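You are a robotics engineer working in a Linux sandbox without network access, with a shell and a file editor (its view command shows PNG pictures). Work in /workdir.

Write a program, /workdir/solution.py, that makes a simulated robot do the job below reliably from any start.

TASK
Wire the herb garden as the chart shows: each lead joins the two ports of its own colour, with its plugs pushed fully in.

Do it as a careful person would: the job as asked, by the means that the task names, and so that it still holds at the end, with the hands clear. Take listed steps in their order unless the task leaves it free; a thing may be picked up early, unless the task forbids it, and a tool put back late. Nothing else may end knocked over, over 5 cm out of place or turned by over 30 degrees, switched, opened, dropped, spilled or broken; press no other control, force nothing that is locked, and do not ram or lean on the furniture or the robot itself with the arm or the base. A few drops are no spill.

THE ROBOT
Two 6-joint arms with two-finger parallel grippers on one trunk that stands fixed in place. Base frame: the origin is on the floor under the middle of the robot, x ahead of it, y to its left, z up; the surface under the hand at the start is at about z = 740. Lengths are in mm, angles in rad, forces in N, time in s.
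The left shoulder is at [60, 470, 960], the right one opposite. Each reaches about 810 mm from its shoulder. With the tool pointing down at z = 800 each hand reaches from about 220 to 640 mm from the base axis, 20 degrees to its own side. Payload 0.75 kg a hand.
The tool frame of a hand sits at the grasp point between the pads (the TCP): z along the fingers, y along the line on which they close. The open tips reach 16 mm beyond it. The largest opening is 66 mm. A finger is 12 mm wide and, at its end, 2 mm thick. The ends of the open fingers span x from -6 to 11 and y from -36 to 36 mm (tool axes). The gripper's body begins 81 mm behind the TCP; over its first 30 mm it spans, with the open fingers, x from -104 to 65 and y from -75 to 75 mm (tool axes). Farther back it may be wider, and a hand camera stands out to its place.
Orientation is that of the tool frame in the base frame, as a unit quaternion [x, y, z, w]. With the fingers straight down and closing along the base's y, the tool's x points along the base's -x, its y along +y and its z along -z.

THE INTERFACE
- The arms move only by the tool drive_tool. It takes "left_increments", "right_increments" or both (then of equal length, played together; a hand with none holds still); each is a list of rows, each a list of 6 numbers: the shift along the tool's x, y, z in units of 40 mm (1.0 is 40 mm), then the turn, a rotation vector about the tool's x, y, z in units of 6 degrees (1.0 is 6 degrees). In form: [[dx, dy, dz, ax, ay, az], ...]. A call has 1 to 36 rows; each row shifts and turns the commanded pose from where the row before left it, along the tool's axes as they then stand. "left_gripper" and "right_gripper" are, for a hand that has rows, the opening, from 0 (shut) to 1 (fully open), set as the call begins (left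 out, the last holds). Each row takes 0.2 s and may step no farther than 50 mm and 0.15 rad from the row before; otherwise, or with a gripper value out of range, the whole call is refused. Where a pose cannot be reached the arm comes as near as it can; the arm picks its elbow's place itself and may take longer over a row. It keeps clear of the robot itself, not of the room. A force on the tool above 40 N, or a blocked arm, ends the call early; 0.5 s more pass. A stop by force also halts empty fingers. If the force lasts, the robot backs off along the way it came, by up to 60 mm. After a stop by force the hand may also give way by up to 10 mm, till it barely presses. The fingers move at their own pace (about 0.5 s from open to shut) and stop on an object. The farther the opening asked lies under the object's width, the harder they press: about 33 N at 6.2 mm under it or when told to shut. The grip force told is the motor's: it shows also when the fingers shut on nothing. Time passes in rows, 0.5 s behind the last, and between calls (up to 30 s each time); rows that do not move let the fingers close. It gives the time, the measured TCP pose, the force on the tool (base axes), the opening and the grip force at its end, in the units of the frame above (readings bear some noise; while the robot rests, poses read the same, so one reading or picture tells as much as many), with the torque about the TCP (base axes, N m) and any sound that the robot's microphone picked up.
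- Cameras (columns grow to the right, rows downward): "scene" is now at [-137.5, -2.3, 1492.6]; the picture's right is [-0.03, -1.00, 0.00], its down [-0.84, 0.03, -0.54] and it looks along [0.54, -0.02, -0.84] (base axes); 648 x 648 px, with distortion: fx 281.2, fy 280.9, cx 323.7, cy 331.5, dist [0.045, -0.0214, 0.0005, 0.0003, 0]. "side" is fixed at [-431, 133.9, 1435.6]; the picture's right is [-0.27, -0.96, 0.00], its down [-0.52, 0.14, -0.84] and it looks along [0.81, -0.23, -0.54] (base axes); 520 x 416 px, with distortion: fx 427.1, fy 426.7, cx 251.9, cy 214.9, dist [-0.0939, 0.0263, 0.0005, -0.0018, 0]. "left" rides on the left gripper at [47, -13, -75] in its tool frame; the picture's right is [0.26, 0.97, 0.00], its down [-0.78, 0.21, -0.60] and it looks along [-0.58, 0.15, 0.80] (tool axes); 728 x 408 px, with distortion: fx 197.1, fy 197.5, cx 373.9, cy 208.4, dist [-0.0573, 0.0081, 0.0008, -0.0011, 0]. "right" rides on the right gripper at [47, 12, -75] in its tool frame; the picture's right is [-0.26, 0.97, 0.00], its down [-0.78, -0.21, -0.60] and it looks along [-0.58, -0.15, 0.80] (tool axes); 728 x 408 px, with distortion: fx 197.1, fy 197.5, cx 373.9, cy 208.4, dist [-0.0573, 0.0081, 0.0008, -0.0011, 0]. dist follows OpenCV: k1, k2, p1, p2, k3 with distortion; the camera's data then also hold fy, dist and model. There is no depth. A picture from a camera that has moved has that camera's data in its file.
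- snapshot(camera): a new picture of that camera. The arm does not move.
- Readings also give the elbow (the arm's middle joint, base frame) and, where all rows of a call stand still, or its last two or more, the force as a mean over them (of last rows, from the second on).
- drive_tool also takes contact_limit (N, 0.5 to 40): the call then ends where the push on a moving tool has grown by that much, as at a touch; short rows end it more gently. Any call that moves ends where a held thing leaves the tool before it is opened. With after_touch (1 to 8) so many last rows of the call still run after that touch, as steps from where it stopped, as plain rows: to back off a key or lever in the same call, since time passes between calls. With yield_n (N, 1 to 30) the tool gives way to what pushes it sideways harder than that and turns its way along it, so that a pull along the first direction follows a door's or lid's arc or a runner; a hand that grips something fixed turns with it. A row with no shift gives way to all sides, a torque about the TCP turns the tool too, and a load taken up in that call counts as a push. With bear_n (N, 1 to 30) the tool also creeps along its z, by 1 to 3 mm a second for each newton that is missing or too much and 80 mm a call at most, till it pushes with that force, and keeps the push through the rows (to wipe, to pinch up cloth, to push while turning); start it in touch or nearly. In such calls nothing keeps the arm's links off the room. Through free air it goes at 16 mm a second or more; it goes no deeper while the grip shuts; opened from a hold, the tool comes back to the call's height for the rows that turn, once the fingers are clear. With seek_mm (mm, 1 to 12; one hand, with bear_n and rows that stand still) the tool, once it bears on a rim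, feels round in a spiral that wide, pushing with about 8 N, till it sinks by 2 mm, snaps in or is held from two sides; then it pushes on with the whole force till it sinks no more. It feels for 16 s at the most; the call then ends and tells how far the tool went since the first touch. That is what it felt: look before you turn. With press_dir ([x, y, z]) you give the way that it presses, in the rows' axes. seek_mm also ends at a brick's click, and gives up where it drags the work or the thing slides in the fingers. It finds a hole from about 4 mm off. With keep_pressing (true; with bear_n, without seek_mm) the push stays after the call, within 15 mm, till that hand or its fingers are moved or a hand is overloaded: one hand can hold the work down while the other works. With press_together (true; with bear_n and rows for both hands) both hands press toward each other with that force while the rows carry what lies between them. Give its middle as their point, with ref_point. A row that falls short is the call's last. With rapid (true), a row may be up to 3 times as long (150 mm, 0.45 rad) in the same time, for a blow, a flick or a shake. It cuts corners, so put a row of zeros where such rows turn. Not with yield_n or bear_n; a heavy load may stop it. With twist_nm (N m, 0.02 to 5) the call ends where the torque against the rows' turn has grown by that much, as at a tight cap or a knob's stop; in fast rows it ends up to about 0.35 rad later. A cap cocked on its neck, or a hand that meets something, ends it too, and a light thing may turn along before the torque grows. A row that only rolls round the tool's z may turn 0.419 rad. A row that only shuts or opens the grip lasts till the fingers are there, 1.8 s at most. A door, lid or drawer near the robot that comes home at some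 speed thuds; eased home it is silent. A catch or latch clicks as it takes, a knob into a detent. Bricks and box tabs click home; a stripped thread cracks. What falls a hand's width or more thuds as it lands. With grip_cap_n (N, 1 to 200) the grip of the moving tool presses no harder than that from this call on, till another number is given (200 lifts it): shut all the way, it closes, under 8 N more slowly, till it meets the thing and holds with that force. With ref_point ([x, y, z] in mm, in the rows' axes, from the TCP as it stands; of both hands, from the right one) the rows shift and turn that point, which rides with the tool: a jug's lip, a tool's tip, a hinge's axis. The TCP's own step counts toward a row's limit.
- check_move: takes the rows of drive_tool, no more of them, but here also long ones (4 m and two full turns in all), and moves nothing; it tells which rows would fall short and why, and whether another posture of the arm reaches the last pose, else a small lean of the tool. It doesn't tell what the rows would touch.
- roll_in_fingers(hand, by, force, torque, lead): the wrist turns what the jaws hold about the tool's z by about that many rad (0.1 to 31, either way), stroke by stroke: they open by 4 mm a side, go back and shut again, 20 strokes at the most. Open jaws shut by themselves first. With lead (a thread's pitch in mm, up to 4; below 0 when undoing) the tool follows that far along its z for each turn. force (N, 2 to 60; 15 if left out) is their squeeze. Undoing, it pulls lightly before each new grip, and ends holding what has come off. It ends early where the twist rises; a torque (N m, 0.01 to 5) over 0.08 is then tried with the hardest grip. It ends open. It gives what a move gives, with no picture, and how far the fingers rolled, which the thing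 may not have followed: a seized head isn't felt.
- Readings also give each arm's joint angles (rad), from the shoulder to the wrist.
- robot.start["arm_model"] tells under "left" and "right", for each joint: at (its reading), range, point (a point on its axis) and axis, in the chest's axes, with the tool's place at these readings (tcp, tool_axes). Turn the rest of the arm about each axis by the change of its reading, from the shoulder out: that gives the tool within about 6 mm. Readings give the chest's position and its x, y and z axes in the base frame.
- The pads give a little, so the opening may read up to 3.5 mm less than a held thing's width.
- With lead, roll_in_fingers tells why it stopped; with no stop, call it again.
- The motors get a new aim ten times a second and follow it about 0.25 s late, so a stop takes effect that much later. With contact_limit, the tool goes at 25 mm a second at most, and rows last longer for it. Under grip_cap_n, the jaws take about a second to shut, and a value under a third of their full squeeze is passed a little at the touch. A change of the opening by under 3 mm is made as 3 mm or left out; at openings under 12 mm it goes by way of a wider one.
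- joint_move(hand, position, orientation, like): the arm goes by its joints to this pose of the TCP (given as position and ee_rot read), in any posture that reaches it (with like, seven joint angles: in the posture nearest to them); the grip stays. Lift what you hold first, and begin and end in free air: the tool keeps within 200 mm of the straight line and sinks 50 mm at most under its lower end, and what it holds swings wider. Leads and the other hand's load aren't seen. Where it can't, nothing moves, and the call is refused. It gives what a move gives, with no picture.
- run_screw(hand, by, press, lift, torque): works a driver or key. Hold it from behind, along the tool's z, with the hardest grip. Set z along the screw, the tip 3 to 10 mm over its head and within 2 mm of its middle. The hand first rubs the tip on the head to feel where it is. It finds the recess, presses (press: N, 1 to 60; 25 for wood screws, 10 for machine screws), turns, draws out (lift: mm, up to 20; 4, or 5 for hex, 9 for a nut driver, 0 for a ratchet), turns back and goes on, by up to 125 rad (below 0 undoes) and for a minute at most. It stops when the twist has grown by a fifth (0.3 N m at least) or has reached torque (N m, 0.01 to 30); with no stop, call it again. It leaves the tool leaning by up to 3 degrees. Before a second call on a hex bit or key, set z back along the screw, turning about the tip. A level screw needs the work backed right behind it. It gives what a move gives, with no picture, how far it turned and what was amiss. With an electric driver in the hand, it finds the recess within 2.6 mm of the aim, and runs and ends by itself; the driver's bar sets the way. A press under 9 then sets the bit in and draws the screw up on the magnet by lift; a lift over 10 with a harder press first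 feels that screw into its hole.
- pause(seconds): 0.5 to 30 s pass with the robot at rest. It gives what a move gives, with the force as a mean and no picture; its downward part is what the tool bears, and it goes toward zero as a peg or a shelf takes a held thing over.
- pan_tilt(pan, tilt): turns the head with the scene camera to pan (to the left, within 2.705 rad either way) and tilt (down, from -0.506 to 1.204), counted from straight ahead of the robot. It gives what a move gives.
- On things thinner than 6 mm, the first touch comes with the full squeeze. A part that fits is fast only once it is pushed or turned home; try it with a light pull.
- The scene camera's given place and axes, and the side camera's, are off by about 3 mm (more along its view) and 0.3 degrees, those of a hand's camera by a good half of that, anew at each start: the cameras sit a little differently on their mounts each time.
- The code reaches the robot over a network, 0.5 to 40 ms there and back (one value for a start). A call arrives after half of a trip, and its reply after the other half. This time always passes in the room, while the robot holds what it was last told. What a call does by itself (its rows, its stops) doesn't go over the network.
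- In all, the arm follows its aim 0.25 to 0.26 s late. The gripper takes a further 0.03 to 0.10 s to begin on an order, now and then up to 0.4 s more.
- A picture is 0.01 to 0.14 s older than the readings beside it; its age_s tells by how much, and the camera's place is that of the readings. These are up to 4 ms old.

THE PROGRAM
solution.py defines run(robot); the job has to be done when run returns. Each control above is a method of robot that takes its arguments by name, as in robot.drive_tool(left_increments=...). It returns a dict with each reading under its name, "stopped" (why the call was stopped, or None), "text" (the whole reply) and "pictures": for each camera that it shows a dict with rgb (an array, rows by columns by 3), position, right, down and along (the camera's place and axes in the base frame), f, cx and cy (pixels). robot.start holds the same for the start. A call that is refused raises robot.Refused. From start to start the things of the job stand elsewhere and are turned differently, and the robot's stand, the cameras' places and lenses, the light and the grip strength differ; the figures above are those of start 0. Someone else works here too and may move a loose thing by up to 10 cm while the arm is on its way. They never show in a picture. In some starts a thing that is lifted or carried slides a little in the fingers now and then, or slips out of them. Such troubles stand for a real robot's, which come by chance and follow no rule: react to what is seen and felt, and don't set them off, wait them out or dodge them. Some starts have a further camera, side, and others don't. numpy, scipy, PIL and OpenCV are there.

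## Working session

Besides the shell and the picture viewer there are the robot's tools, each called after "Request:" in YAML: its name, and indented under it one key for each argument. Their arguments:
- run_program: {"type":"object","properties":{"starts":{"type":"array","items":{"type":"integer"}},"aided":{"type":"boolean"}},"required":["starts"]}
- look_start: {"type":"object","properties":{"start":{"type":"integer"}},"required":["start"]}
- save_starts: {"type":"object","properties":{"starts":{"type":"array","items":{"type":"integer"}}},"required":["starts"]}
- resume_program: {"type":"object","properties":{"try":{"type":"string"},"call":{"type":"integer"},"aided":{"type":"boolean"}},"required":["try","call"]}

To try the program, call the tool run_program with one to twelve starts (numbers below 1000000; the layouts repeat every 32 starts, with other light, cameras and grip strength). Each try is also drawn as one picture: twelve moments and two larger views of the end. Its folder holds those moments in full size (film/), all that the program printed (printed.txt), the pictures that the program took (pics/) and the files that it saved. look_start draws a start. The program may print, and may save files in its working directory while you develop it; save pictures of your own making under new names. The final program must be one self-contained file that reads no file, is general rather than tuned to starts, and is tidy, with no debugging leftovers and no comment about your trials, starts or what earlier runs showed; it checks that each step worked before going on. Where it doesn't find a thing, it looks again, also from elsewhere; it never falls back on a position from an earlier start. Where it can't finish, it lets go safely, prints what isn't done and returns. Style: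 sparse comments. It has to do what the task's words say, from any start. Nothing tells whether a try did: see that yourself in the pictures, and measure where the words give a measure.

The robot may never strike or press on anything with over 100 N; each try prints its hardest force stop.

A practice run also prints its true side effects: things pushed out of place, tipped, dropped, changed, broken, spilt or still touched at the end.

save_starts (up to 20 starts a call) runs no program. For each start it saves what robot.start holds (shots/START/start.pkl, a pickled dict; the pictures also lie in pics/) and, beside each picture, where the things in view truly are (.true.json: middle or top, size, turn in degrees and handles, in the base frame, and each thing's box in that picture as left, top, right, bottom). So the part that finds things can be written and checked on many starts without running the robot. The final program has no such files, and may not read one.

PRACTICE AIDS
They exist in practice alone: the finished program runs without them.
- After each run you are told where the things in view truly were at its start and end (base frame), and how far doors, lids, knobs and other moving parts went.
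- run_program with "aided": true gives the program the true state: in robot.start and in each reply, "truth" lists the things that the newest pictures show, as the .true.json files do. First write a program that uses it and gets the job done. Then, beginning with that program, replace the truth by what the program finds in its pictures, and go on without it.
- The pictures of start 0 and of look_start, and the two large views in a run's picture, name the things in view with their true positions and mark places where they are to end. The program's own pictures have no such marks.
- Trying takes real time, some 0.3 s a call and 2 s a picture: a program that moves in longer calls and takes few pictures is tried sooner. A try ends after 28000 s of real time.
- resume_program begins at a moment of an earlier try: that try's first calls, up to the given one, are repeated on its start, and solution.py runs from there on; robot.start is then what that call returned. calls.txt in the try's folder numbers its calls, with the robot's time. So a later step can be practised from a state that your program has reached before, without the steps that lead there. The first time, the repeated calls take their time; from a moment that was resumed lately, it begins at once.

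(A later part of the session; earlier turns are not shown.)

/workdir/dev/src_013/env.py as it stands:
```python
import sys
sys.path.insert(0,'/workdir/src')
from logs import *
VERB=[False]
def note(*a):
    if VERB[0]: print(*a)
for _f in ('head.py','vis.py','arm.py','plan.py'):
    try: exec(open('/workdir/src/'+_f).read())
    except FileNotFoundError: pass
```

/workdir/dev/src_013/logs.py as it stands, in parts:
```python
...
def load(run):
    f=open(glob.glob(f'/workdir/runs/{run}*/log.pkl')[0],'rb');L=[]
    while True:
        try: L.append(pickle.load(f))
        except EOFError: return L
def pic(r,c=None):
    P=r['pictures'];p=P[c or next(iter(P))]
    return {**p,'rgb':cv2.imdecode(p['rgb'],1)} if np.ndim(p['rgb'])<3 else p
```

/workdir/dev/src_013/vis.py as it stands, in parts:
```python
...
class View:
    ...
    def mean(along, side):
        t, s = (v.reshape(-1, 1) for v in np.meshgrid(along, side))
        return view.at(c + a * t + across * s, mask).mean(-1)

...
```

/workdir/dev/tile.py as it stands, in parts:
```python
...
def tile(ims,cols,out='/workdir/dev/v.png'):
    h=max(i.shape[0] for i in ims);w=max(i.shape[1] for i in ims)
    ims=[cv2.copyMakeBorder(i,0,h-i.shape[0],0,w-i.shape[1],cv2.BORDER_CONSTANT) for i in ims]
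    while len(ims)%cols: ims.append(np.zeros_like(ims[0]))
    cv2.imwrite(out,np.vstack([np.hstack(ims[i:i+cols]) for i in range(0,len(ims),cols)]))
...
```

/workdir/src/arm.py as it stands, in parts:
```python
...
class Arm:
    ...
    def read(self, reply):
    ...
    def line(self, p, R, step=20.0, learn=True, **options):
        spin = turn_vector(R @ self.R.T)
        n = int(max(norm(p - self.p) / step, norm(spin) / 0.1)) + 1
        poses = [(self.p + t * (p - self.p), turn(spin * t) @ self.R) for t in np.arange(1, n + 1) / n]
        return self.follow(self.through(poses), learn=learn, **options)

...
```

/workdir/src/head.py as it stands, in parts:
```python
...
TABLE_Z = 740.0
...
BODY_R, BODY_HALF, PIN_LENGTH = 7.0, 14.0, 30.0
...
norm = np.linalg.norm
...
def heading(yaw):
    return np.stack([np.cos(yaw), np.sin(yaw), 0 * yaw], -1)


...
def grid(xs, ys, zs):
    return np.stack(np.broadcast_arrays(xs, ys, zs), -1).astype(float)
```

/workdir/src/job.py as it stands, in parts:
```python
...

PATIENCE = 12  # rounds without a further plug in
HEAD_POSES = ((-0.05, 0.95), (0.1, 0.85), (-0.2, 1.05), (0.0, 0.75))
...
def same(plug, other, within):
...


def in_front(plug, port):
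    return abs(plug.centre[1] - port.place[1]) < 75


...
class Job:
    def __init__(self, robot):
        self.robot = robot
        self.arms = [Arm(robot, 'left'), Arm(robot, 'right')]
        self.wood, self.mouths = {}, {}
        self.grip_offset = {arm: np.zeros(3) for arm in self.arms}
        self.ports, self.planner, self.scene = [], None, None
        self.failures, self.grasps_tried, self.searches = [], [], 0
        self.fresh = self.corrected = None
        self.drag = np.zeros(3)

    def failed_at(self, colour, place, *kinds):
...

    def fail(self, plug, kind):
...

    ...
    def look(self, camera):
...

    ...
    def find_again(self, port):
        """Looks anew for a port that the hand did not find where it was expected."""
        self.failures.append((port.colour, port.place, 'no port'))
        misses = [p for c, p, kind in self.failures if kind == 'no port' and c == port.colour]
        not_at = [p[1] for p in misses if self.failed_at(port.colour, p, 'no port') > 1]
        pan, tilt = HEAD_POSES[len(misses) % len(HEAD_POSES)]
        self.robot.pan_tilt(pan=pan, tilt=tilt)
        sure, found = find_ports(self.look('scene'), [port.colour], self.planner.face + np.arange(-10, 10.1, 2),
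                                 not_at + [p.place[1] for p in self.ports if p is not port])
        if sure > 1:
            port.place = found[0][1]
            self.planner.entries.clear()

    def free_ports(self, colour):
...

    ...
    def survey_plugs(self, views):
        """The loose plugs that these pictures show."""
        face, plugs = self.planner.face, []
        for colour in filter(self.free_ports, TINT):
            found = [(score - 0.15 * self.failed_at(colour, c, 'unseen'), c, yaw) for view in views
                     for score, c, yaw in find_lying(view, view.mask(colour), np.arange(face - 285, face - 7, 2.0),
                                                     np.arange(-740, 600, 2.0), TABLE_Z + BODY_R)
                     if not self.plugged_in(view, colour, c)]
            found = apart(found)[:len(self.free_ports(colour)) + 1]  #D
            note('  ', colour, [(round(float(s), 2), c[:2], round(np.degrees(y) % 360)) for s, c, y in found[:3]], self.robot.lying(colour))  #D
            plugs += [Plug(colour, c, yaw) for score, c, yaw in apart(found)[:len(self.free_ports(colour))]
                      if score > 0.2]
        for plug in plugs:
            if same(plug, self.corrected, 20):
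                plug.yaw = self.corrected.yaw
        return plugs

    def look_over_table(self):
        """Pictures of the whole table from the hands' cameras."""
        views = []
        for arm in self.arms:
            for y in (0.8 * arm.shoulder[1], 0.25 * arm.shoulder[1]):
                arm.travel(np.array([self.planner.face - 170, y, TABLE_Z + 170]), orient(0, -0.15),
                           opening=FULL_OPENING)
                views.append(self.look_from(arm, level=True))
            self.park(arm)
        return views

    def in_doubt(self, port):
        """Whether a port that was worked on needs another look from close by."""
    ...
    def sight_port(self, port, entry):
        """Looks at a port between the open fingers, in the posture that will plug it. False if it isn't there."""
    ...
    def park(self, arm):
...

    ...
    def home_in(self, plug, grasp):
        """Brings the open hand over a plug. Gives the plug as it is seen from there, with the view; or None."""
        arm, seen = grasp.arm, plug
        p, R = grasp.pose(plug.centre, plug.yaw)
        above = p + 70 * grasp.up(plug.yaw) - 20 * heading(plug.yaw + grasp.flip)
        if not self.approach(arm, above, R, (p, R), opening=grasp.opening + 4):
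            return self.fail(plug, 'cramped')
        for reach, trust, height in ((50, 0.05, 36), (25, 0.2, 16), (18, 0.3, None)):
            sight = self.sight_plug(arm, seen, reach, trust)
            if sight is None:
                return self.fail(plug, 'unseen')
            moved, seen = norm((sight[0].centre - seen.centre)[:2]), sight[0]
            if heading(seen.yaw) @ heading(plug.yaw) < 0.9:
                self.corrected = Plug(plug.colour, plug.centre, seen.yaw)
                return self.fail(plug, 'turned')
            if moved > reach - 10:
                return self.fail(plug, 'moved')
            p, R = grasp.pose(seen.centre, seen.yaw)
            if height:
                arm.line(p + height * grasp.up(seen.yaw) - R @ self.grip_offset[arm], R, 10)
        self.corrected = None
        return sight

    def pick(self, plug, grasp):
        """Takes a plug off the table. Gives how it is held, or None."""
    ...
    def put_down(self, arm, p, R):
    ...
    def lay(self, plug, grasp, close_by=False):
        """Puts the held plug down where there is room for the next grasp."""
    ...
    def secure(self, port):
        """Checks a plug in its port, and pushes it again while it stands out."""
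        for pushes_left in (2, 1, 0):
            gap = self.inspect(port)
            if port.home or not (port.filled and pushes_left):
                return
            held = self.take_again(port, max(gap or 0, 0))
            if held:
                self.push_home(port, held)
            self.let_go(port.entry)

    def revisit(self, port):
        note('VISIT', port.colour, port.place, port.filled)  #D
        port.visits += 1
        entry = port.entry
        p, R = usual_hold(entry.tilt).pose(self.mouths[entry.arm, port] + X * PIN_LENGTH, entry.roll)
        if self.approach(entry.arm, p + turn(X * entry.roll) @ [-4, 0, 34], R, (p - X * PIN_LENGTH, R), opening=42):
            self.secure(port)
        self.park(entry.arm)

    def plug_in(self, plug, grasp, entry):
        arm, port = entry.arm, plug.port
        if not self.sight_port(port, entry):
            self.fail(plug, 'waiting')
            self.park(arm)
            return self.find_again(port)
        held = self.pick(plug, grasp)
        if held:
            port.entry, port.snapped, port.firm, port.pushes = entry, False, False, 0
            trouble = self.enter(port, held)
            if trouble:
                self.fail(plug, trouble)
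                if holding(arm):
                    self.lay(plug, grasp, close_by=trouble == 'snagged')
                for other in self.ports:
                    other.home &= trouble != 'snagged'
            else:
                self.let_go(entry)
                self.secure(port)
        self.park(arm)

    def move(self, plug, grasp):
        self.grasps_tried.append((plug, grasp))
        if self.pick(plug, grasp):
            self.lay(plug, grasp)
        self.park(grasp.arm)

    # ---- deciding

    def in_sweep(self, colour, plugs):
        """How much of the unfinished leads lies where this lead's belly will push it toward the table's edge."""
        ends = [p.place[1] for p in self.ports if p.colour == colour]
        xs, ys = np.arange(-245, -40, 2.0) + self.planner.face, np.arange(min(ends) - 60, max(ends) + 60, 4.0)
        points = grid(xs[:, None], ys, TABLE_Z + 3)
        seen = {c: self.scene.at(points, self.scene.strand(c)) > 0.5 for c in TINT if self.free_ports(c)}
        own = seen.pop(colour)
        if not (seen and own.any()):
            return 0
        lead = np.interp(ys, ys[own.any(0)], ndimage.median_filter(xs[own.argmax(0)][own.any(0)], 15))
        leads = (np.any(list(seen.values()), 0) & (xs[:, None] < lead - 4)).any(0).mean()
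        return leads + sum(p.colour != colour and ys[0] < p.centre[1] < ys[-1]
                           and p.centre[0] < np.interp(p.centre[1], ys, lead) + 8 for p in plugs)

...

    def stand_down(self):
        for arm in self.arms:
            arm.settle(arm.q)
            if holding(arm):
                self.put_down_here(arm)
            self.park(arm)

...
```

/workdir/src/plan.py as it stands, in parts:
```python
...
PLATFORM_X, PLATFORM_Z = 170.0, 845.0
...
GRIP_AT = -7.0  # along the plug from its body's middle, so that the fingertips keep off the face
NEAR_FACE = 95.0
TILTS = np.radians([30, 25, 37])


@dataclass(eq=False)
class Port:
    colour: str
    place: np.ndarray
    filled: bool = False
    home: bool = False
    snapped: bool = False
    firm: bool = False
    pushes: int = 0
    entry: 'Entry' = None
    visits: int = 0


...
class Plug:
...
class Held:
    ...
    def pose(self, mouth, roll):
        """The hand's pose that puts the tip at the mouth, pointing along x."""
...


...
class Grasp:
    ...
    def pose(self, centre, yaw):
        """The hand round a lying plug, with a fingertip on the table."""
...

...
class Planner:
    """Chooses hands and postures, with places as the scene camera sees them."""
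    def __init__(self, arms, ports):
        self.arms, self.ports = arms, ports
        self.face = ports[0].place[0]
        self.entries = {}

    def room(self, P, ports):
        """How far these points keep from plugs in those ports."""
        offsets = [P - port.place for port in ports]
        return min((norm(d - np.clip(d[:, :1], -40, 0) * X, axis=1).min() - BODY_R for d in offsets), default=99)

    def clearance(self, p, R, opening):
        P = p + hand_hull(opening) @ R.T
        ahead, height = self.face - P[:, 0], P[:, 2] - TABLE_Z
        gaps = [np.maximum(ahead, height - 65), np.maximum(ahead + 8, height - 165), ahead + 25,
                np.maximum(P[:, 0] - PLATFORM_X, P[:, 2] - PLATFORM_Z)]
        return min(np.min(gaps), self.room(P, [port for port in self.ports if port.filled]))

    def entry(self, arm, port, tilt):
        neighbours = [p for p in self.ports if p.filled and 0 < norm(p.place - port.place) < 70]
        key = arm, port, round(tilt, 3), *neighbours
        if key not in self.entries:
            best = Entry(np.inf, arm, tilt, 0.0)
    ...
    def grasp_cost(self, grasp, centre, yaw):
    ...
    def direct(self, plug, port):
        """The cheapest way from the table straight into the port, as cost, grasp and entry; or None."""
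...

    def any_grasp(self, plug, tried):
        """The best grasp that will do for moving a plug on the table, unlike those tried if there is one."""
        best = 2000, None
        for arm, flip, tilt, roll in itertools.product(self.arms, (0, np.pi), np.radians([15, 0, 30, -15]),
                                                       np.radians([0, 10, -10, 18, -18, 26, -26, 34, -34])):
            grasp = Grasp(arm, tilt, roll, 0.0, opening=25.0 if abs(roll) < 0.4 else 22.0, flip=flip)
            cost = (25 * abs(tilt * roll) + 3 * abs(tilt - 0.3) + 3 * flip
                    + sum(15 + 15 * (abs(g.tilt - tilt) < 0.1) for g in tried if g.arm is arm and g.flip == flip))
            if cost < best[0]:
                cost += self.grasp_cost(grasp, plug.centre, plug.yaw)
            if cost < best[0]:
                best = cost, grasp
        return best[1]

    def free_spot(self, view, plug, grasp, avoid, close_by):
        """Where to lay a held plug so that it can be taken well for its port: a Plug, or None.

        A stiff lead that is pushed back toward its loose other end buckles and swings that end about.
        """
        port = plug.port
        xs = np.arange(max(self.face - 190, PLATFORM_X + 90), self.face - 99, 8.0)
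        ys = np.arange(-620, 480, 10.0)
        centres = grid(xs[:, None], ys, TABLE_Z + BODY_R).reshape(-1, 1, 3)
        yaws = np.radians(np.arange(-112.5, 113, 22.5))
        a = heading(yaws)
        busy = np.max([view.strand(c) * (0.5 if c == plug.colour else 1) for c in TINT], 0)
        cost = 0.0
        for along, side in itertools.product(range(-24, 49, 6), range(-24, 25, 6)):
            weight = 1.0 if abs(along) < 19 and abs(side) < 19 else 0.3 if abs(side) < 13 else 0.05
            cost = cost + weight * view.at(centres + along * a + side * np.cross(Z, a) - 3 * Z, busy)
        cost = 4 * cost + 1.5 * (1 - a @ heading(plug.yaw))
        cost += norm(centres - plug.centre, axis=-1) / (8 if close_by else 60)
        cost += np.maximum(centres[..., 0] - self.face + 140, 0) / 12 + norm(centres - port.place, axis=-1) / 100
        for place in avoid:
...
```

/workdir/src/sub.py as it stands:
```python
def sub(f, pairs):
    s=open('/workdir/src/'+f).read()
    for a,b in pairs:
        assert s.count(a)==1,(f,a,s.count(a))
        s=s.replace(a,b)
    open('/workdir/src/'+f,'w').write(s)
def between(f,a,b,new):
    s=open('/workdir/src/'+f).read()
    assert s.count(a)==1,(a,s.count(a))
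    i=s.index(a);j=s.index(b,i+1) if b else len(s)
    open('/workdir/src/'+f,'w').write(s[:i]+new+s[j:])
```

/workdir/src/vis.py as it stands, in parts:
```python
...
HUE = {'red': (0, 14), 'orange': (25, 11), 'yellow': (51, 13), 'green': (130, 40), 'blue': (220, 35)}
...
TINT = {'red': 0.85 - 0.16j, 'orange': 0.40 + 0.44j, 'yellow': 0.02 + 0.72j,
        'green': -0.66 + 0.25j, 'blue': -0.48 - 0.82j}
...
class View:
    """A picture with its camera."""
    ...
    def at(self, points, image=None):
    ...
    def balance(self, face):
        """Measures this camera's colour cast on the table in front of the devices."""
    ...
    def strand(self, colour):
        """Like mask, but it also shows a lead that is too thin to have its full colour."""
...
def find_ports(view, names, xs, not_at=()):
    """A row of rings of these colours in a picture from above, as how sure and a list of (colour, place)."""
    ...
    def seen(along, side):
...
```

View /workdir/dev/v.png

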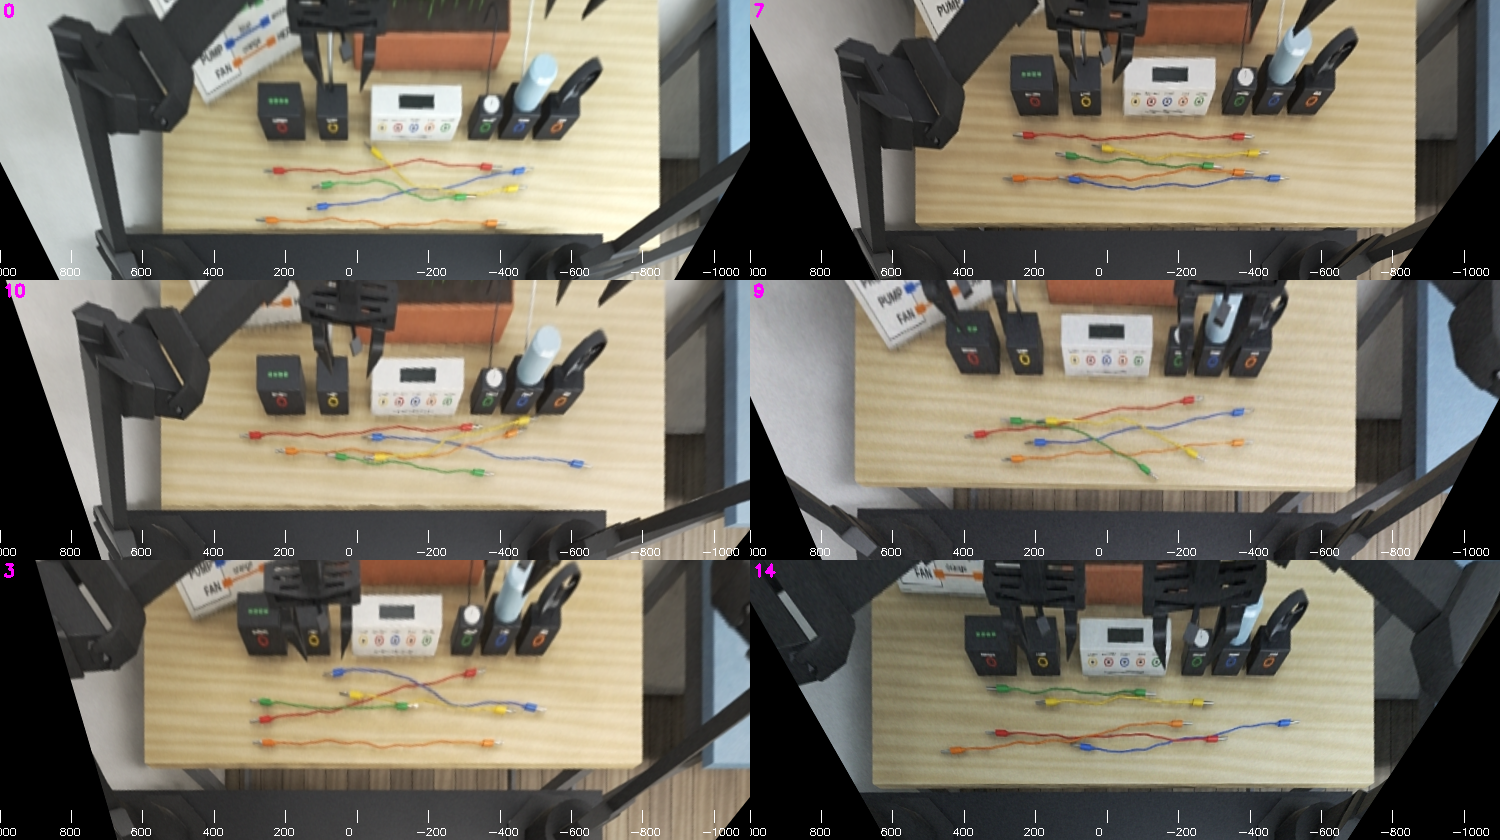

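```bash
cd /workdir/src; for f in head vis arm plan job; do cp $f.py ${f}_021.py; done; python3 - <<'E'
from sub import *
sub('plan.py',[
("""NEAR_FACE = 95.0
""","""NEAR_FACE = 95.0
SPARE_LEAD = 290.0  # by which a lead is longer than the way between its ports
SPARE_TABLE = 240.0  # beyond the ends of the row
"""),
("""class Port:
    colour: str
    place: np.ndarray
""","""class Port:
    \"\"\"The inner ports are the controller's; side is the way along y from there to the lead's outer port.\"\"\"
    colour: str
    place: np.ndarray
    inner: bool = False
    side: float = 0.0
    span: float = 0.0
"""),
("""        self.entries = {}

""","""        self.entries = {}
        self.arrange()

    def arrange(self):
        ys = [port.place[1] for port in self.ports]
        self.middle, self.ends = np.median(ys), (min(ys) - SPARE_TABLE, max(ys) + SPARE_TABLE)
        for colour in TINT:
            pair = sorted((p for p in self.ports if p.colour == colour), key=lambda p: abs(p.place[1] - self.middle))
            outward = pair[1].place[1] - pair[0].place[1]
            for port in pair:
                port.inner, port.side, port.span = port is pair[0], np.sign(outward), abs(outward)
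        self.entries.clear()

    def drawn_out(self, port):
        \"\"\"The y of a straight lead's outer plug when the inner one lies before the controller.\"\"\"
        return np.clip(port.place[1] + port.side * SPARE_LEAD, *self.ends)

"""),
("""    def any_grasp(self, plug, tried):
        \"\"\"The best grasp that will do for moving a plug on the table, unlike those tried if there is one.\"\"\"
""","""    def any_grasp(self, plug, tried, goal=None):
        \"\"\"The best grasp that will do for moving a plug on the table, unlike those tried if there is one.\"\"\"
"""),
("""                cost += self.grasp_cost(grasp, plug.centre, plug.yaw)
            if cost < best[0]:
                best = cost, grasp
        return best[1]
""","""                cost += self.grasp_cost(grasp, plug.centre, plug.yaw)
            if cost < best[0] and goal:
                cost += min(self.grasp_cost(replace(grasp, roll=0.0), goal.centre, goal.yaw), 60)
            if cost < best[0]:
                best = cost, grasp
        return best[1]

    def lanes(self):
        return np.arange(max(self.face - 190, PLATFORM_X + 90), self.face - 99, 6.0)

    def drawing_spots(self, view, plug, others):
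        \"\"\"Where a plug may be laid to draw its lead out, clear of other leads and plugs; best first.\"\"\"
        port, xs = plug.port, self.lanes()
        ys = self.drawn_out(port) - port.side * np.arange(0, port.side * (self.drawn_out(port) - plug.centre[1]), 40)
        centres = grid(xs[:, None], ys, TABLE_Z + BODY_R).reshape(-1, 3)
        cost = abs(centres[:, 0] - self.face + 105 + port.span / 4) / 40 + abs(centres[:, 1] - ys[0]) / 8
        busy = np.max([view.strand(c) for c in TINT if c != plug.colour], 0)
        trail = grid(np.arange(-24, 25, 3)[:, None], port.side * np.arange(-130, 20, 5), -3).reshape(-1, 3)
        cost += 25 * np.mean(view.at(centres[:, None] + trail, busy) * np.exp(-(trail[:, 0] / 20) ** 2), 1)
        track = np.linspace(plug.centre - 100 * port.side * Y, centres, 50)
        for other in others:
            cost += 2 * np.exp(-(norm(track - other.centre, axis=-1).min(0) / 22) ** 2)
        return [Plug(plug.colour, centres[i], port.side * np.pi / 2) for i in np.argsort(cost)]
"""),
("""        xs = np.arange(max(self.face - 190, PLATFORM_X + 90), self.face - 99, 8.0)
        ys = np.arange(-620, 480, 10.0)
        centres = grid(xs[:, None], ys, TABLE_Z + BODY_R).reshape(-1, 1, 3)
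""","""        centres = grid(self.lanes()[:, None], np.arange(*self.ends, 10.0), TABLE_Z + BODY_R).reshape(-1, 1, 3)
"""),
])
sub('job.py',[
("PATIENCE = 12 ","PATIENCE = 18 "),
("            self.planner.entries.clear()\n","            self.planner.arrange()\n"),
("""        self.fresh = self.corrected = None
""","""        self.fresh, self.seen_close, self.tugged = None, [], False
"""),
("""        face, plugs = self.planner.face, []
""","""        face, (low, high), plugs = self.planner.face, self.planner.ends, []
"""),
("np.arange(-740, 600, 2.0), TABLE_Z","np.arange(low - 70, high + 70, 2.0), TABLE_Z"),
("""        for plug in plugs:
            if same(plug, self.corrected, 20):
                plug.yaw = self.corrected.yaw
        return plugs
""","""        for plug in plugs:
            self.pair_up(plug, plugs)
        return plugs

    def pair_up(self, plug, plugs):
        \"\"\"Gives a plug its partner and its port. The pin of a stretched lead points away from the other end.\"\"\"
        plug.partner = next((p for p in plugs if p.colour == plug.colour and p is not plug), None)
        ends = [p.place for p in self.ports if p.colour == plug.colour and p.filled]
        for end in [plug.partner.centre] if plug.partner else ends:
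            if heading(plug.yaw) @ (end - plug.centre) > 260:
                plug.yaw += np.pi
        plug.yaw = next((p.yaw for p in self.seen_close[::-1] if same(plug, p, 15)), plug.yaw)
        on_left = plug.centre[1] > plug.partner.centre[1] if plug.partner else np.sin(plug.yaw) > 0
        plug.port = (max if on_left else min)(self.free_ports(plug.colour), key=lambda p: p.place[1])
"""),
("""                self.corrected = Plug(plug.colour, plug.centre, seen.yaw)
""","""                self.seen_close.append(Plug(plug.colour, plug.centre, seen.yaw))
"""),
("""        self.corrected = None
        return sight
""","""        self.seen_close = [p for p in self.seen_close if not same(plug, p, 15)]
        return sight
"""),
("""                for other in self.ports:
                    other.home &= trouble != 'snagged'
""","""                self.tugged |= trouble == 'snagged'
"""),
("""    def move(self, plug, grasp):
        self.grasps_tried.append((plug, grasp))
        if self.pick(plug, grasp):
            self.lay(plug, grasp)
        self.park(grasp.arm)
""","""    def move(self, plug, spots=()):
        \"\"\"Takes a plug to the first of the spots that the hand reaches, else to a free one. False if it can't.\"\"\"
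        tried = [grasp for p, grasp in self.grasps_tried if same(plug, p, 25)]
        grasp = self.planner.any_grasp(plug, tried, *spots[:1])
        if grasp is None:
            return False
        level = replace(grasp, roll=0.0)
        spot = next((s for s in spots if self.planner.grasp_cost(level, s.centre, s.yaw) < 45), None)
        note('DRAW' if spots else 'MOVE', "colour='%s'" % plug.colour, plug.centre, '(%d)' % np.degrees(plug.yaw), grasp.arm.name, np.degrees([grasp.tilt, grasp.roll, grasp.flip]), spot and spot.centre, 't', self.robot.time)  #D
        self.grasps_tried.append((plug, grasp))
        if self.pick(plug, grasp):
            if spot:
                self.put_down(grasp.arm, *level.pose(spot.centre, spot.yaw))
            else:
                self.lay(plug, grasp)
        self.park(grasp.arm)
        return True
"""),
])
between('job.py',"    def in_sweep(self","    def stand_down(self",'''    def options(self, plug, plugs):
        """What may be done with a plug, as (how long it should wait, action, its arguments).

        So that no lead is carried round another, all are first drawn out to the side of their outer ports.
        Then the controller is filled from its ends inward, and last the outer ports, short leads first.
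        Plugs that lie near the devices are taken before others are plugged in over them.
        """
        planner, port, loose = self.planner, plug.port, len(self.free_ports(plug.colour)) > 1
        if loose and not port.inner and port.side * (planner.drawn_out(port) - plug.centre[1]) > 60:
            spots = planner.drawing_spots(self.scene, plug, [p for p in plugs if p.colour != plug.colour])
            yield 100 - port.span / 4, self.move, (plug, spots)
        if port.inner:
            beyond = port.side * (port.place[1] - plug.centre[1])
            wait = 400 - abs(port.place[1] - planner.middle - 20) + 2 * max(beyond - 90, 0)
        else:
            wait = (1500 if loose else 700) + port.span / 2
        near = [p for p in plugs if planner.face - p.centre[0] < NEAR_FACE]
        blocked = any(p is not plug and in_front(p, port) for p in near)
        blocks = plug in near and any(in_front(plug, p) for p in self.ports if not p.filled and p is not port)
        wait -= 90 * blocks + 40 * same(plug, self.fresh, 40)
        way = planner.direct(plug, port)
        if way and not self.failed_at(plug.colour, plug.centre, 'unseen', 'missed', 'cramped') % 2:
            yield wait + 280 * blocked, self.plug_in, (plug, *way[1:])
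            wait += 1000
        yield min(wait, 480) if blocks else wait + 30, self.move, (plug,)

    def deal_with(self, plugs):
        """Does the most pressing thing with one of these plugs. False if none can be taken."""
        options = []
        for plug in plugs:
            setbacks = self.failed_at(plug.colour, plug.centre, 'unseen', 'missed', 'cramped', 'waiting', 'no entry')
            options += [(wait + 30 * setbacks ** 2, *rest) for wait, *rest in self.options(plug, plugs)]
        options.sort(key=lambda option: option[0])
        note('   options', [(round(o[0]), o[2][0].colour, round(o[2][0].centre[1]), 'MDP'[len(o[2]) - 1]) for o in options[:6]])  #D
        self.fresh = None
        return any(action(*arguments) for _, action, arguments in options)

    def step(self):
        """Does the next thing that is needed. False if nothing is left that can be done."""
        self.scene = self.look('scene')
        if self.tugged and all(port.filled for port in self.ports):
            self.tugged = False
            for port in self.ports:
                port.home = False
        doubtful = [port for port in self.ports if port.entry and port.visits < 3 and self.in_doubt(port)]
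        for port in doubtful:
            self.revisit(port)
        if doubtful or all(port.filled for port in self.ports):
            return bool(doubtful)
        if self.deal_with(self.survey_plugs([self.scene])):
            return True
        self.searches += 1
        note('SEARCH')  #D
        return self.searches <= 4 and self.deal_with(self.survey_plugs(self.look_over_table()))

''')
between('job.py',"    def plug_in(self","        if held:\n            port.entry","""    def plug_in(self, plug, grasp, entry):
        arm, port = entry.arm, plug.port
        note('PLUG', "colour='%s'" % plug.colour, plug.centre, '(%d)' % np.degrees(plug.yaw), arm.name, np.degrees([grasp.tilt, grasp.roll, entry.roll]), port.place, 't', self.robot.time)  #D
        if not self.sight_port(port, entry):
            self.fail(plug, 'waiting')
            self.park(arm)
            self.find_again(port)
            return True
        held = self.pick(plug, grasp)
""")
sub('job.py',[("""                self.secure(port)
        self.park(arm)
""","""                self.secure(port)
        self.park(arm)
        return True
""")])
E
sh mk; python3 - <<'E'
import sys;sys.path.insert(0,'/workdir/src')
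from env import *
sys.path.append('/workdir/dev');from tile import tile
ims=[]
for run,n in (('021_start10',7),('021_start9',7)):
    v=View(pic(load(run)[n][2]))
    im=np.ascontiguousarray(v.at(grid(np.arange(700,100,-2.5)[:,None],np.arange(800,-1000,-2.5),740.)).astype(np.uint8)[...,::-1])
    for y in range(-800,801,200):
        cv2.putText(im,str(y),(int((800-y)/2.5)-12,235),0,0.35,(255,255,255),1);cv2.line(im,(int((800-y)/2.5),210),(int((800-y)/2.5),222),(255,255,255))
    ims.append(im)
tile(ims,2)
E
```

```text
(no output)
```

View /workdir/dev/v.png

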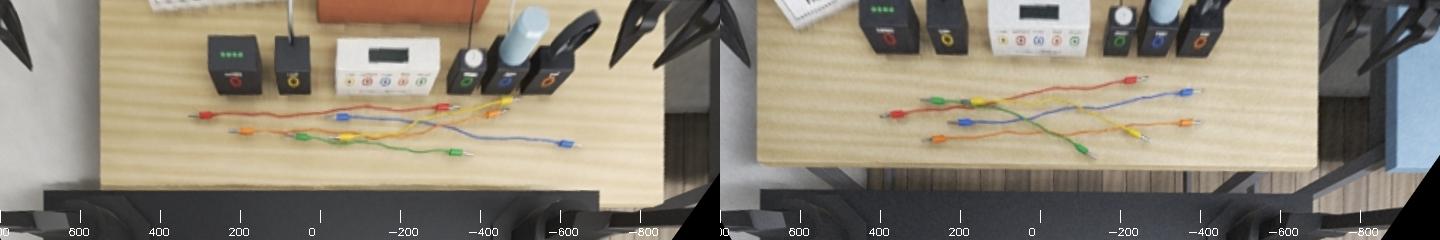

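```bash
cd /workdir/src; python3 - <<'E'
from sub import *
between('plan.py',"    def arrange(self","        self.entries.clear()","""    def arrange(self):
        ys = [port.place[1] for port in self.ports]
        for colour in TINT:
            pair = sorted((p for p in self.ports if p.colour == colour), key=lambda p: abs(p.place[1] - np.median(ys)))
            outward = pair[1].place[1] - pair[0].place[1]
            for port in pair:
                port.inner, port.side, port.span = port is pair[0], np.sign(outward), abs(outward)
        self.middle = np.median([port.place[1] for port in self.ports if port.inner])
        self.ends = min(ys) - SPARE_TABLE, max(ys) + SPARE_TABLE
""")
sub('job.py',[("planner.middle - 20","planner.middle")])
E
sh mk; cat > t12.py <<'E'
from env import *
exec(open('job.py').read())
np.set_printoptions(precision=0,suppress=True)
import time
for st in map(int,sys.argv[1:]):
    S=pickle.load(open(f'/workdir/shots/{st}/start.pkl','rb'))
    class Fake:
        start=S;time=0
        def lying(s,c): return ''
    job=Job(Fake())
    job.scene=v=View(S['pictures']['scene']);v.balance(500)
    job.ports=[Port(*f) for f in find_ports(v,2*list(HUE),np.arange(380,680,2.0))[1]];job.planner=P=Planner(job.arms,job.ports)
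    t=time.time();plugs=job.survey_plugs([v]);out=[]
    for w,act,args in sorted([o for p in plugs for o in job.options(p,plugs)],key=lambda o:o[0])[:5]:
        p=args[0]
        if len(args)==2:
            g=P.any_grasp(p,[],args[1][0])
            s=g and next((s for s in args[1] if P.grasp_cost(replace(g,roll=0.),s.centre,s.yaw)<45),None)
            out.append(f"{p.colour[:3]} {P.face-p.centre[0]:.0f},{p.centre[1]:.0f} "+(f"{g.arm.name[0]}{np.degrees(g.tilt):.0f}/{np.degrees(g.roll):.0f}{'F' if g.flip else ''}" if g else 'NONE')+(f">{P.face-s.centre[0]:.0f},{s.centre[1]-P.drawn_out(p.port):.0f}" if s else '>NONE'))
        else: out.append(p.colour[:3]+' '+act.__name__)
    print(st,P.face,len(plugs),' | '.join(out),round(time.time()-t))
E
python3 t12.py $(seq 0 31)
```

```text
0 446.0 10 ora 209,-370 r15/-10>186,0 | red 77,220 l15/0>180,0 | blu 77,-446 r15/0>174,0 | yel 32,-50 l15/-26>138,0 | gre 141,-286 r15/0>156,0 1
1 558.0 10 ora 143,-340 r15/0>190,0 | red 115,356 l15/0>184,0 | blu 99,-528 r15/0>172,0 | yel 115,83 l15/0>172,0 | gre 155,-206 r15/0>184,0 1
2 514.0 10 ora 210,-282 r15/0>190,0 | red 79,311 l15/0>184,0 | blu 129,-502 r15/0>178,0 | yel 121,60 l15/0>136,0 | gre 143,-114 r15/0>172,0 1
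3 558.0 10 ora 220,-360 r15/0>190,0 | red 161,256 l15/0>184,0 | blu 130,-480 r15/0>172,0 | yel 101,6 l-15/0>142,0 | gre 128,-124 r15/0>190,0 1
4 510.0 10 ora 151,-373 r15/0>190,0 | red 138,313 l15/0>184,0 | blu 189,-422 r15/0>178,0 | yel 103,138 l15/0>106,0 | gre 141,-178 r15/0>124,0 1
5 514.0 10 ora 158,-392 r15/0>190,0 | red 66,291 l0/-10>184,0 | blu 47,-421 r15/18>178,0 | yel 111,125 l15/0>112,0 | gre 149,-124 r15/0>190,0 1
6 504.0 10 ora 225,-348 r15/0>190,0 | red 24,307 l0/-26>184,0 | blu 143,-428 r15/0>178,0 | yel 53,16 l0/-18>136,0 | gre 148,-153 r-15/0>106,0 1
7 510.0 10 ora 144,-362 r15/0>190,0 | red 52,222 l0/-18>184,0 | blu 159,-463 r15/0>178,0 | yel 87,0 l-15/0>124,0 | gre 126,-280 r15/0>124,0 1
8 502.0 10 ora 206,-254 r15/0>190,0 | red 59,375 l15/-10>184,0 | blu 133,-484 r15/0>172,0 | yel 98,94 l15/0>106,0 | gre 137,-190 r15/0>172,0 1
9 558.0 10 ora 169,-360 r15/0>190,0 | red 148,354 l15/0>184,0 | blu 95,-360 r15/0>178,0 | yel 117,157 l15/0>136,0 | gre 234,-104 r-15/-10>118,0 1
10 460.0 10 ora 48,-421 r30/10>190,0 | red 52,286 l0/-18>184,0 | blu 123,-606 r15/0>178,0 | yel 105,-64 l-15/0>166,0 | gre 145,-334 r15/0>160,0 1
11 506.0 10 ora 140,-434 r15/0>160,0 | red 93,320 l15/0>184,0 | blu 177,-502 r15/0>178,0 | yel 103,70 l15/0>184,0 | gre 147,-190 r15/0>100,0 1
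12 565.0 10 ora 215,-341 r15/0>190,0 | red 106,276 l15/0>184,0 | blu 93,-542 r15/0>178,0 | yel 113,87 l15/0>136,0 | gre 138,-126 r15/0>136,0 1
13 506.0 10 ora 148,-388 r15/0>166,0 | red 107,337 l15/0>184,0 | blu 179,-452 r15/0>178,0 | yel 119,103 l15/0>142,0 | gre 35,-136 r0/26>118,0 1
14 510.0 10 ora 123,-190 r15/0>190,0 | red 145,297 l15/0>154,0 | blu 121,-490 r15/0>172,0 | yel 69,157 l0/-10>136,0 | gre 46,-90 r0/18>166,0 1
15 557.0 10 ora 238,-278 r15/0>190,0 | red 105,210 l15/0>184,0 | blu 196,-537 r15/0>172,0 | yel 100,82 l0/0>160,0 | gre 31,-228 r0/26>130,0 1
16 502.0 10 ora 214,-220 r15/0>190,0 | red 64,244 l0/-10>142,0 | blu 170,-371 r15/0>178,0 | yel 33,138 l-15/-26>118,0 | gre 152,-116 r15/0>130,0 1
17 508.0 10 ora 184,-420 r15/0>190,0 | red 63,275 l0/-10>184,0 | blu 130,-446 r15/0>172,0 | yel 39,124 l-15/-18>142,0 | gre 268,-76 r-15/0F>100,0 1
18 500.0 10 ora 81,-419 r15/0>166,0 | red 39,258 l0/-18>184,0 | blu 145,-466 r15/0>178,0 | yel 205,16 l15/0F>136,0 | gre 134,-144 r15/0>184,0 1
19 514.0 10 ora 133,-230 r15/0>178,0 | red 59,248 l0/-10>184,0 | blu 184,-388 r15/0>178,0 | yel 141,129 l0/0>130,0 | gre 172,-204 r15/0>130,0 1
20 554.0 10 ora 90,-320 r15/0>142,0 | red 75,338 l0/0>178,0 | blu 144,-463 r15/0>178,0 | yel 49,112 l0/-18>190,0 | gre 151,-205 r15/0>106,0 1
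21 554.0 10 ora 209,-516 r15/0>190,0 | red 42,282 l0/-18>184,0 | blu 102,-488 r15/0>172,0 | yel 123,60 l0/0>112,0 | gre 149,-162 r15/0>142,0 1
22 558.0 10 ora 220,-236 r15/0>190,0 | red 99,266 l15/0>178,0 | blu 162,-313 r15/0>172,0 | yel 26,256 l0/-26>136,0 | gre 156,-128 r15/0>118,0 1
23 512.0 10 ora 226,-261 r15/0>190,0 | red 175,292 l15/0>184,0 | blu 94,-424 r15/0>178,0 | yel 91,106 l15/0>178,0 | gre 251,-126 r0/0F>130,0 1
24 508.0 10 ora 62,-254 r15/10>190,0 | red 38,232 l0/-18>118,0 | blu 185,-480 r15/0>172,0 | yel 118,114 l15/0>172,0 | gre 49,-136 r0/18>136,0 1
25 510.0 10 ora 71,-434 r0/10>154,0 | red 132,380 l15/0>184,0 | blu 127,-464 r15/0>172,0 | yel 97,10 l0/0>100,0 | gre 151,-232 r15/0>178,0 1
26 556.0 10 ora 217,-394 r15/0>190,0 | red 93,260 l15/0>184,0 | blu 141,-412 r15/0>172,0 | yel 51,114 l0/-18>160,0 | gre 227,-116 r15/0F>172,0 1
27 469.0 10 ora 200,-544 r15/0>190,0 | red 111,186 l15/0>184,0 | blu 150,-571 r15/0>178,0 | yel 117,14 l0/0>154,0 | gre 45,-240 r0/18>106,0 1
28 457.0 10 ora 209,-436 r0/-10>190,0 | red 52,161 l15/-10>184,0 | blu 231,-538 r0/-10>178,0 | yel 41,32 l0/18F>136,0 | gre 162,-286 r15/0>100,0 1
29 554.0 10 ora 205,-252 r15/0>190,0 | red 47,450 l0/-18>184,0 | blu 173,-440 r15/0>172,0 | yel 91,66 l0/0>160,0 | gre 146,-132 r15/0>130,0 1
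30 558.0 10 ora 210,-416 r15/0>190,0 | red 76,300 l15/0>184,0 | blu 130,-554 r15/0>172,0 | yel 16,-84 r15/-34>136,-320 | gre 22,-172 r15/26>190,0 1
31 502.0 10 ora 144,-320 r15/0>190,0 | red 44,381 l0/-18>184,0 | blu 163,-424 r15/0>172,0 | yel 157,58 l15/0F>148,0 | gre 109,-104 r15/0>124,0 1
```

Request:
run_program:
  starts: [8,9,10,13]
  aided: true

```text
start 8: the program ran to its end; ended at 1016 s after 723 calls; force stops 1, the hardest at 40 N; side effects: none; picture: runs/022_start8/film.png
truly, at the start (base frame, mm): red lead middle [445.0, 82.0, 743.0]; red plug middle [447.0, 383.0, 747.0], turned 0.0 degrees; red plug middle [442.0, -219.0, 747.0], turned 179.0 degrees; yellow lead middle [398.0, -109.0, 744.0]; yellow plug middle [408.0, 103.0, 747.0], turned -3.0 degrees; yellow plug middle [386.0, -321.0, 747.0], turned 176.0 degrees; green lead middle [376.0, -4.0, 744.0]; green plug middle [388.0, 196.0, 747.0], turned 176.0 degrees; green plug middle [366.0, -203.0, 747.0], turned -3.0 degrees; blue lead middle [416.0, -214.0, 743.0]; blue plug middle [462.0, 69.0, 747.0], turned -9.0 degrees; blue plug middle [369.0, -497.0, 747.0], turned 170.0 degrees; orange lead middle [321.0, 47.0, 743.0]; orange plug middle [343.0, 362.0, 747.0], turned -4.0 degrees; orange plug middle [297.0, -268.0, 747.0], turned 175.0 degrees
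truly, at the end (base frame, mm): red lead middle [357.0, 144.0, 757.0]; red plug middle [501.0, 300.0, 782.0], turned -90.0 degrees; red plug middle [501.0, -8.0, 782.0], turned -90.0 degrees; yellow lead middle [390.0, 108.0, 764.0]; yellow plug middle [501.0, 165.0, 782.0], turned 90.0 degrees; yellow plug middle [501.0, 34.0, 782.0], turned 90.0 degrees; green lead middle [394.0, -191.0, 762.0]; green plug middle [501.0, -134.0, 782.0], turned 88.0 degrees; green plug middle [501.0, -240.0, 782.0], turned -92.0 degrees; blue lead middle [369.0, -210.0, 759.0]; blue plug middle [501.0, -50.0, 782.0], turned 88.0 degrees; blue plug middle [501.0, -330.0, 782.0], turned -93.0 degrees; orange lead middle [353.0, -258.0, 756.0]; orange plug middle [501.0, -92.0, 782.0], turned 89.0 degrees; orange plug middle [501.0, -430.0, 782.0], turned 99.0 degrees

start 9: the program ran to its end; ended at 1265 s after 936 calls; force stops 0; side effects: none; picture: runs/022_start9/film.png
truly, at the start (base frame, mm): red lead middle [450.0, 61.0, 743.0]; red plug middle [403.0, 358.0, 747.0], turned 9.0 degrees; red plug middle [495.0, -237.0, 747.0], turned -172.0 degrees; yellow lead middle [425.0, -49.0, 745.0]; yellow plug middle [438.0, 161.0, 747.0], turned 1.0 degrees; yellow plug middle [359.0, -247.0, 747.0], turned 153.0 degrees; green lead middle [399.0, 65.0, 746.0]; green plug middle [439.0, 259.0, 747.0], turned 177.0 degrees; green plug middle [317.0, -116.0, 747.0], turned -32.0 degrees; blue lead middle [423.0, -91.0, 743.0]; blue plug middle [385.0, 193.0, 747.0], turned 4.0 degrees; blue plug middle [467.0, -375.0, 747.0], turned -173.0 degrees; orange lead middle [368.0, -59.0, 743.0]; orange plug middle [344.0, 256.0, 747.0], turned 5.0 degrees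; orange plug middle [391.0, -374.0, 747.0], turned -176.0 degrees
truly, at the end (base frame, mm): red lead middle [407.0, 192.0, 759.0]; red plug middle [551.0, 350.0, 782.0], turned -89.0 degrees; red plug middle [551.0, 42.0, 782.0], turned -89.0 degrees; yellow lead middle [439.0, 151.0, 762.0]; yellow plug middle [551.0, 215.0, 782.0], turned 90.0 degrees; yellow plug middle [551.0, 84.0, 782.0], turned 91.0 degrees; green lead middle [444.0, -144.0, 763.0]; green plug middle [551.0, -84.0, 782.0], turned 90.0 degrees; green plug middle [551.0, -190.0, 782.0], turned 91.0 degrees; blue lead middle [419.0, -158.0, 758.0]; blue plug middle [551.0, 0.0, 782.0], turned 89.0 degrees; blue plug middle [551.0, -280.0, 782.0], turned -92.0 degrees; orange lead middle [403.0, -213.0, 756.0]; orange plug middle [551.0, -42.0, 782.0], turned 89.0 degrees; orange plug middle [551.0, -380.0, 782.0], turned 77.0 degrees

start 10: the program ran to its end; ended at 1456 s after 1082 calls; force stops 0; side effects: none; picture: runs/022_start10/film.png
truly, at the start (base frame, mm): red lead middle [413.0, -7.0, 743.0]; red plug middle [402.0, 294.0, 747.0], turned 3.0 degrees; red plug middle [422.0, -308.0, 747.0], turned -178.0 degrees; yellow lead middle [389.0, -256.0, 744.0]; yellow plug middle [348.0, -49.0, 747.0], turned 4.0 degrees; yellow plug middle [439.0, -463.0, 747.0], turned -170.0 degrees; green lead middle [329.0, -141.0, 744.0]; green plug middle [351.0, 58.0, 747.0], turned 174.0 degrees; green plug middle [310.0, -340.0, 747.0], turned -5.0 degrees; blue lead middle [370.0, -327.0, 743.0]; blue plug middle [397.0, -42.0, 747.0], turned 1.0 degrees; blue plug middle [330.0, -611.0, 747.0], turned 171.0 degrees; orange lead middle [366.0, -119.0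, 744.0]; orange plug middle [363.0, 196.0, 747.0], turned 0.0 degrees; orange plug middle [408.0, -430.0, 747.0], turned -165.0 degrees
truly, at the end (base frame, mm): red lead middle [309.0, 55.0, 756.0]; red plug middle [451.0, 200.0, 782.0], turned -89.0 degrees; red plug middle [451.0, -108.0, 782.0], turned -92.0 degrees; yellow lead middle [342.0, -12.0, 764.0]; yellow plug middle [451.0, 65.0, 782.0], turned 80.0 degrees; yellow plug middle [451.0, -66.0, 782.0], turned 90.0 degrees; green lead middle [352.0, -323.0, 772.0]; green plug middle [451.0, -234.0, 782.0], turned 90.0 degrees; green plug middle [451.0, -340.0, 782.0], turned 91.0 degrees; blue lead middle [314.0, -296.0, 755.0]; blue plug middle [451.0, -150.0, 782.0], turned -88.0 degrees; blue plug middle [451.0, -430.0, 782.0], turned 92.0 degrees; orange lead middle [346.0, -369.0, 764.0]; orange plug middle [451.0, -530.0, 782.0], turned 129.0 degrees; orange plug middle [451.0, -192.0, 782.0], turned 90.0 degrees

start 13: the program ran to its end; ended at 1079 s after 761 calls; force stops 2, the hardest at 40 N; side effects: none; picture: runs/022_start13/film.png
truly, at the start (base frame, mm): red lead middle [418.0, 38.0, 743.0]; red plug middle [400.0, 339.0, 747.0], turned 1.0 degrees; red plug middle [436.0, -262.0, 747.0], turned -177.0 degrees; yellow lead middle [388.0, -105.0, 744.0]; yellow plug middle [387.0, 108.0, 747.0], turned 1.0 degrees; yellow plug middle [389.0, -317.0, 747.0], turned 180.0 degrees; green lead middle [452.0, 45.0, 744.0]; green plug middle [469.0, 243.0, 747.0], turned 167.0 degrees; green plug middle [470.0, -153.0, 747.0], turned 9.0 degrees; blue lead middle [319.0, -179.0, 743.0]; blue plug middle [313.0, 108.0, 747.0], turned 1.0 degrees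; blue plug middle [323.0, -466.0, 747.0], turned -180.0 degrees; orange lead middle [348.0, -89.0, 743.0]; orange plug middle [339.0, 226.0, 747.0], turned 2.0 degrees; orange plug middle [356.0, -405.0, 747.0], turned -179.0 degrees
truly, at the end (base frame, mm): red lead middle [358.0, 150.0, 757.0]; red plug middle [501.0, 300.0, 782.0], turned 91.0 degrees; red plug middle [501.0, -8.0, 782.0], turned 90.0 degrees; yellow lead middle [389.0, 100.0, 761.0]; yellow plug middle [501.0, 165.0, 782.0], turned -90.0 degrees; yellow plug middle [501.0, 34.0, 782.0], turned 92.0 degrees; green lead middle [393.0, -189.0, 764.0]; green plug middle [501.0, -134.0, 782.0], turned 89.0 degrees; green plug middle [501.0, -240.0, 782.0], turned -92.0 degrees; blue lead middle [362.0, -190.0, 759.0]; blue plug middle [500.0, -50.0, 782.0], turned 89.0 degrees; blue plug middle [501.0, -330.0, 782.0], turned -92.0 degrees; orange lead middle [357.0, -275.0, 756.0]; orange plug middle [501.0, -92.0, 782.0], turned 89.0 degrees; orange plug middle [501.0, -430.0, 782.0], turned 90.0 degrees
```

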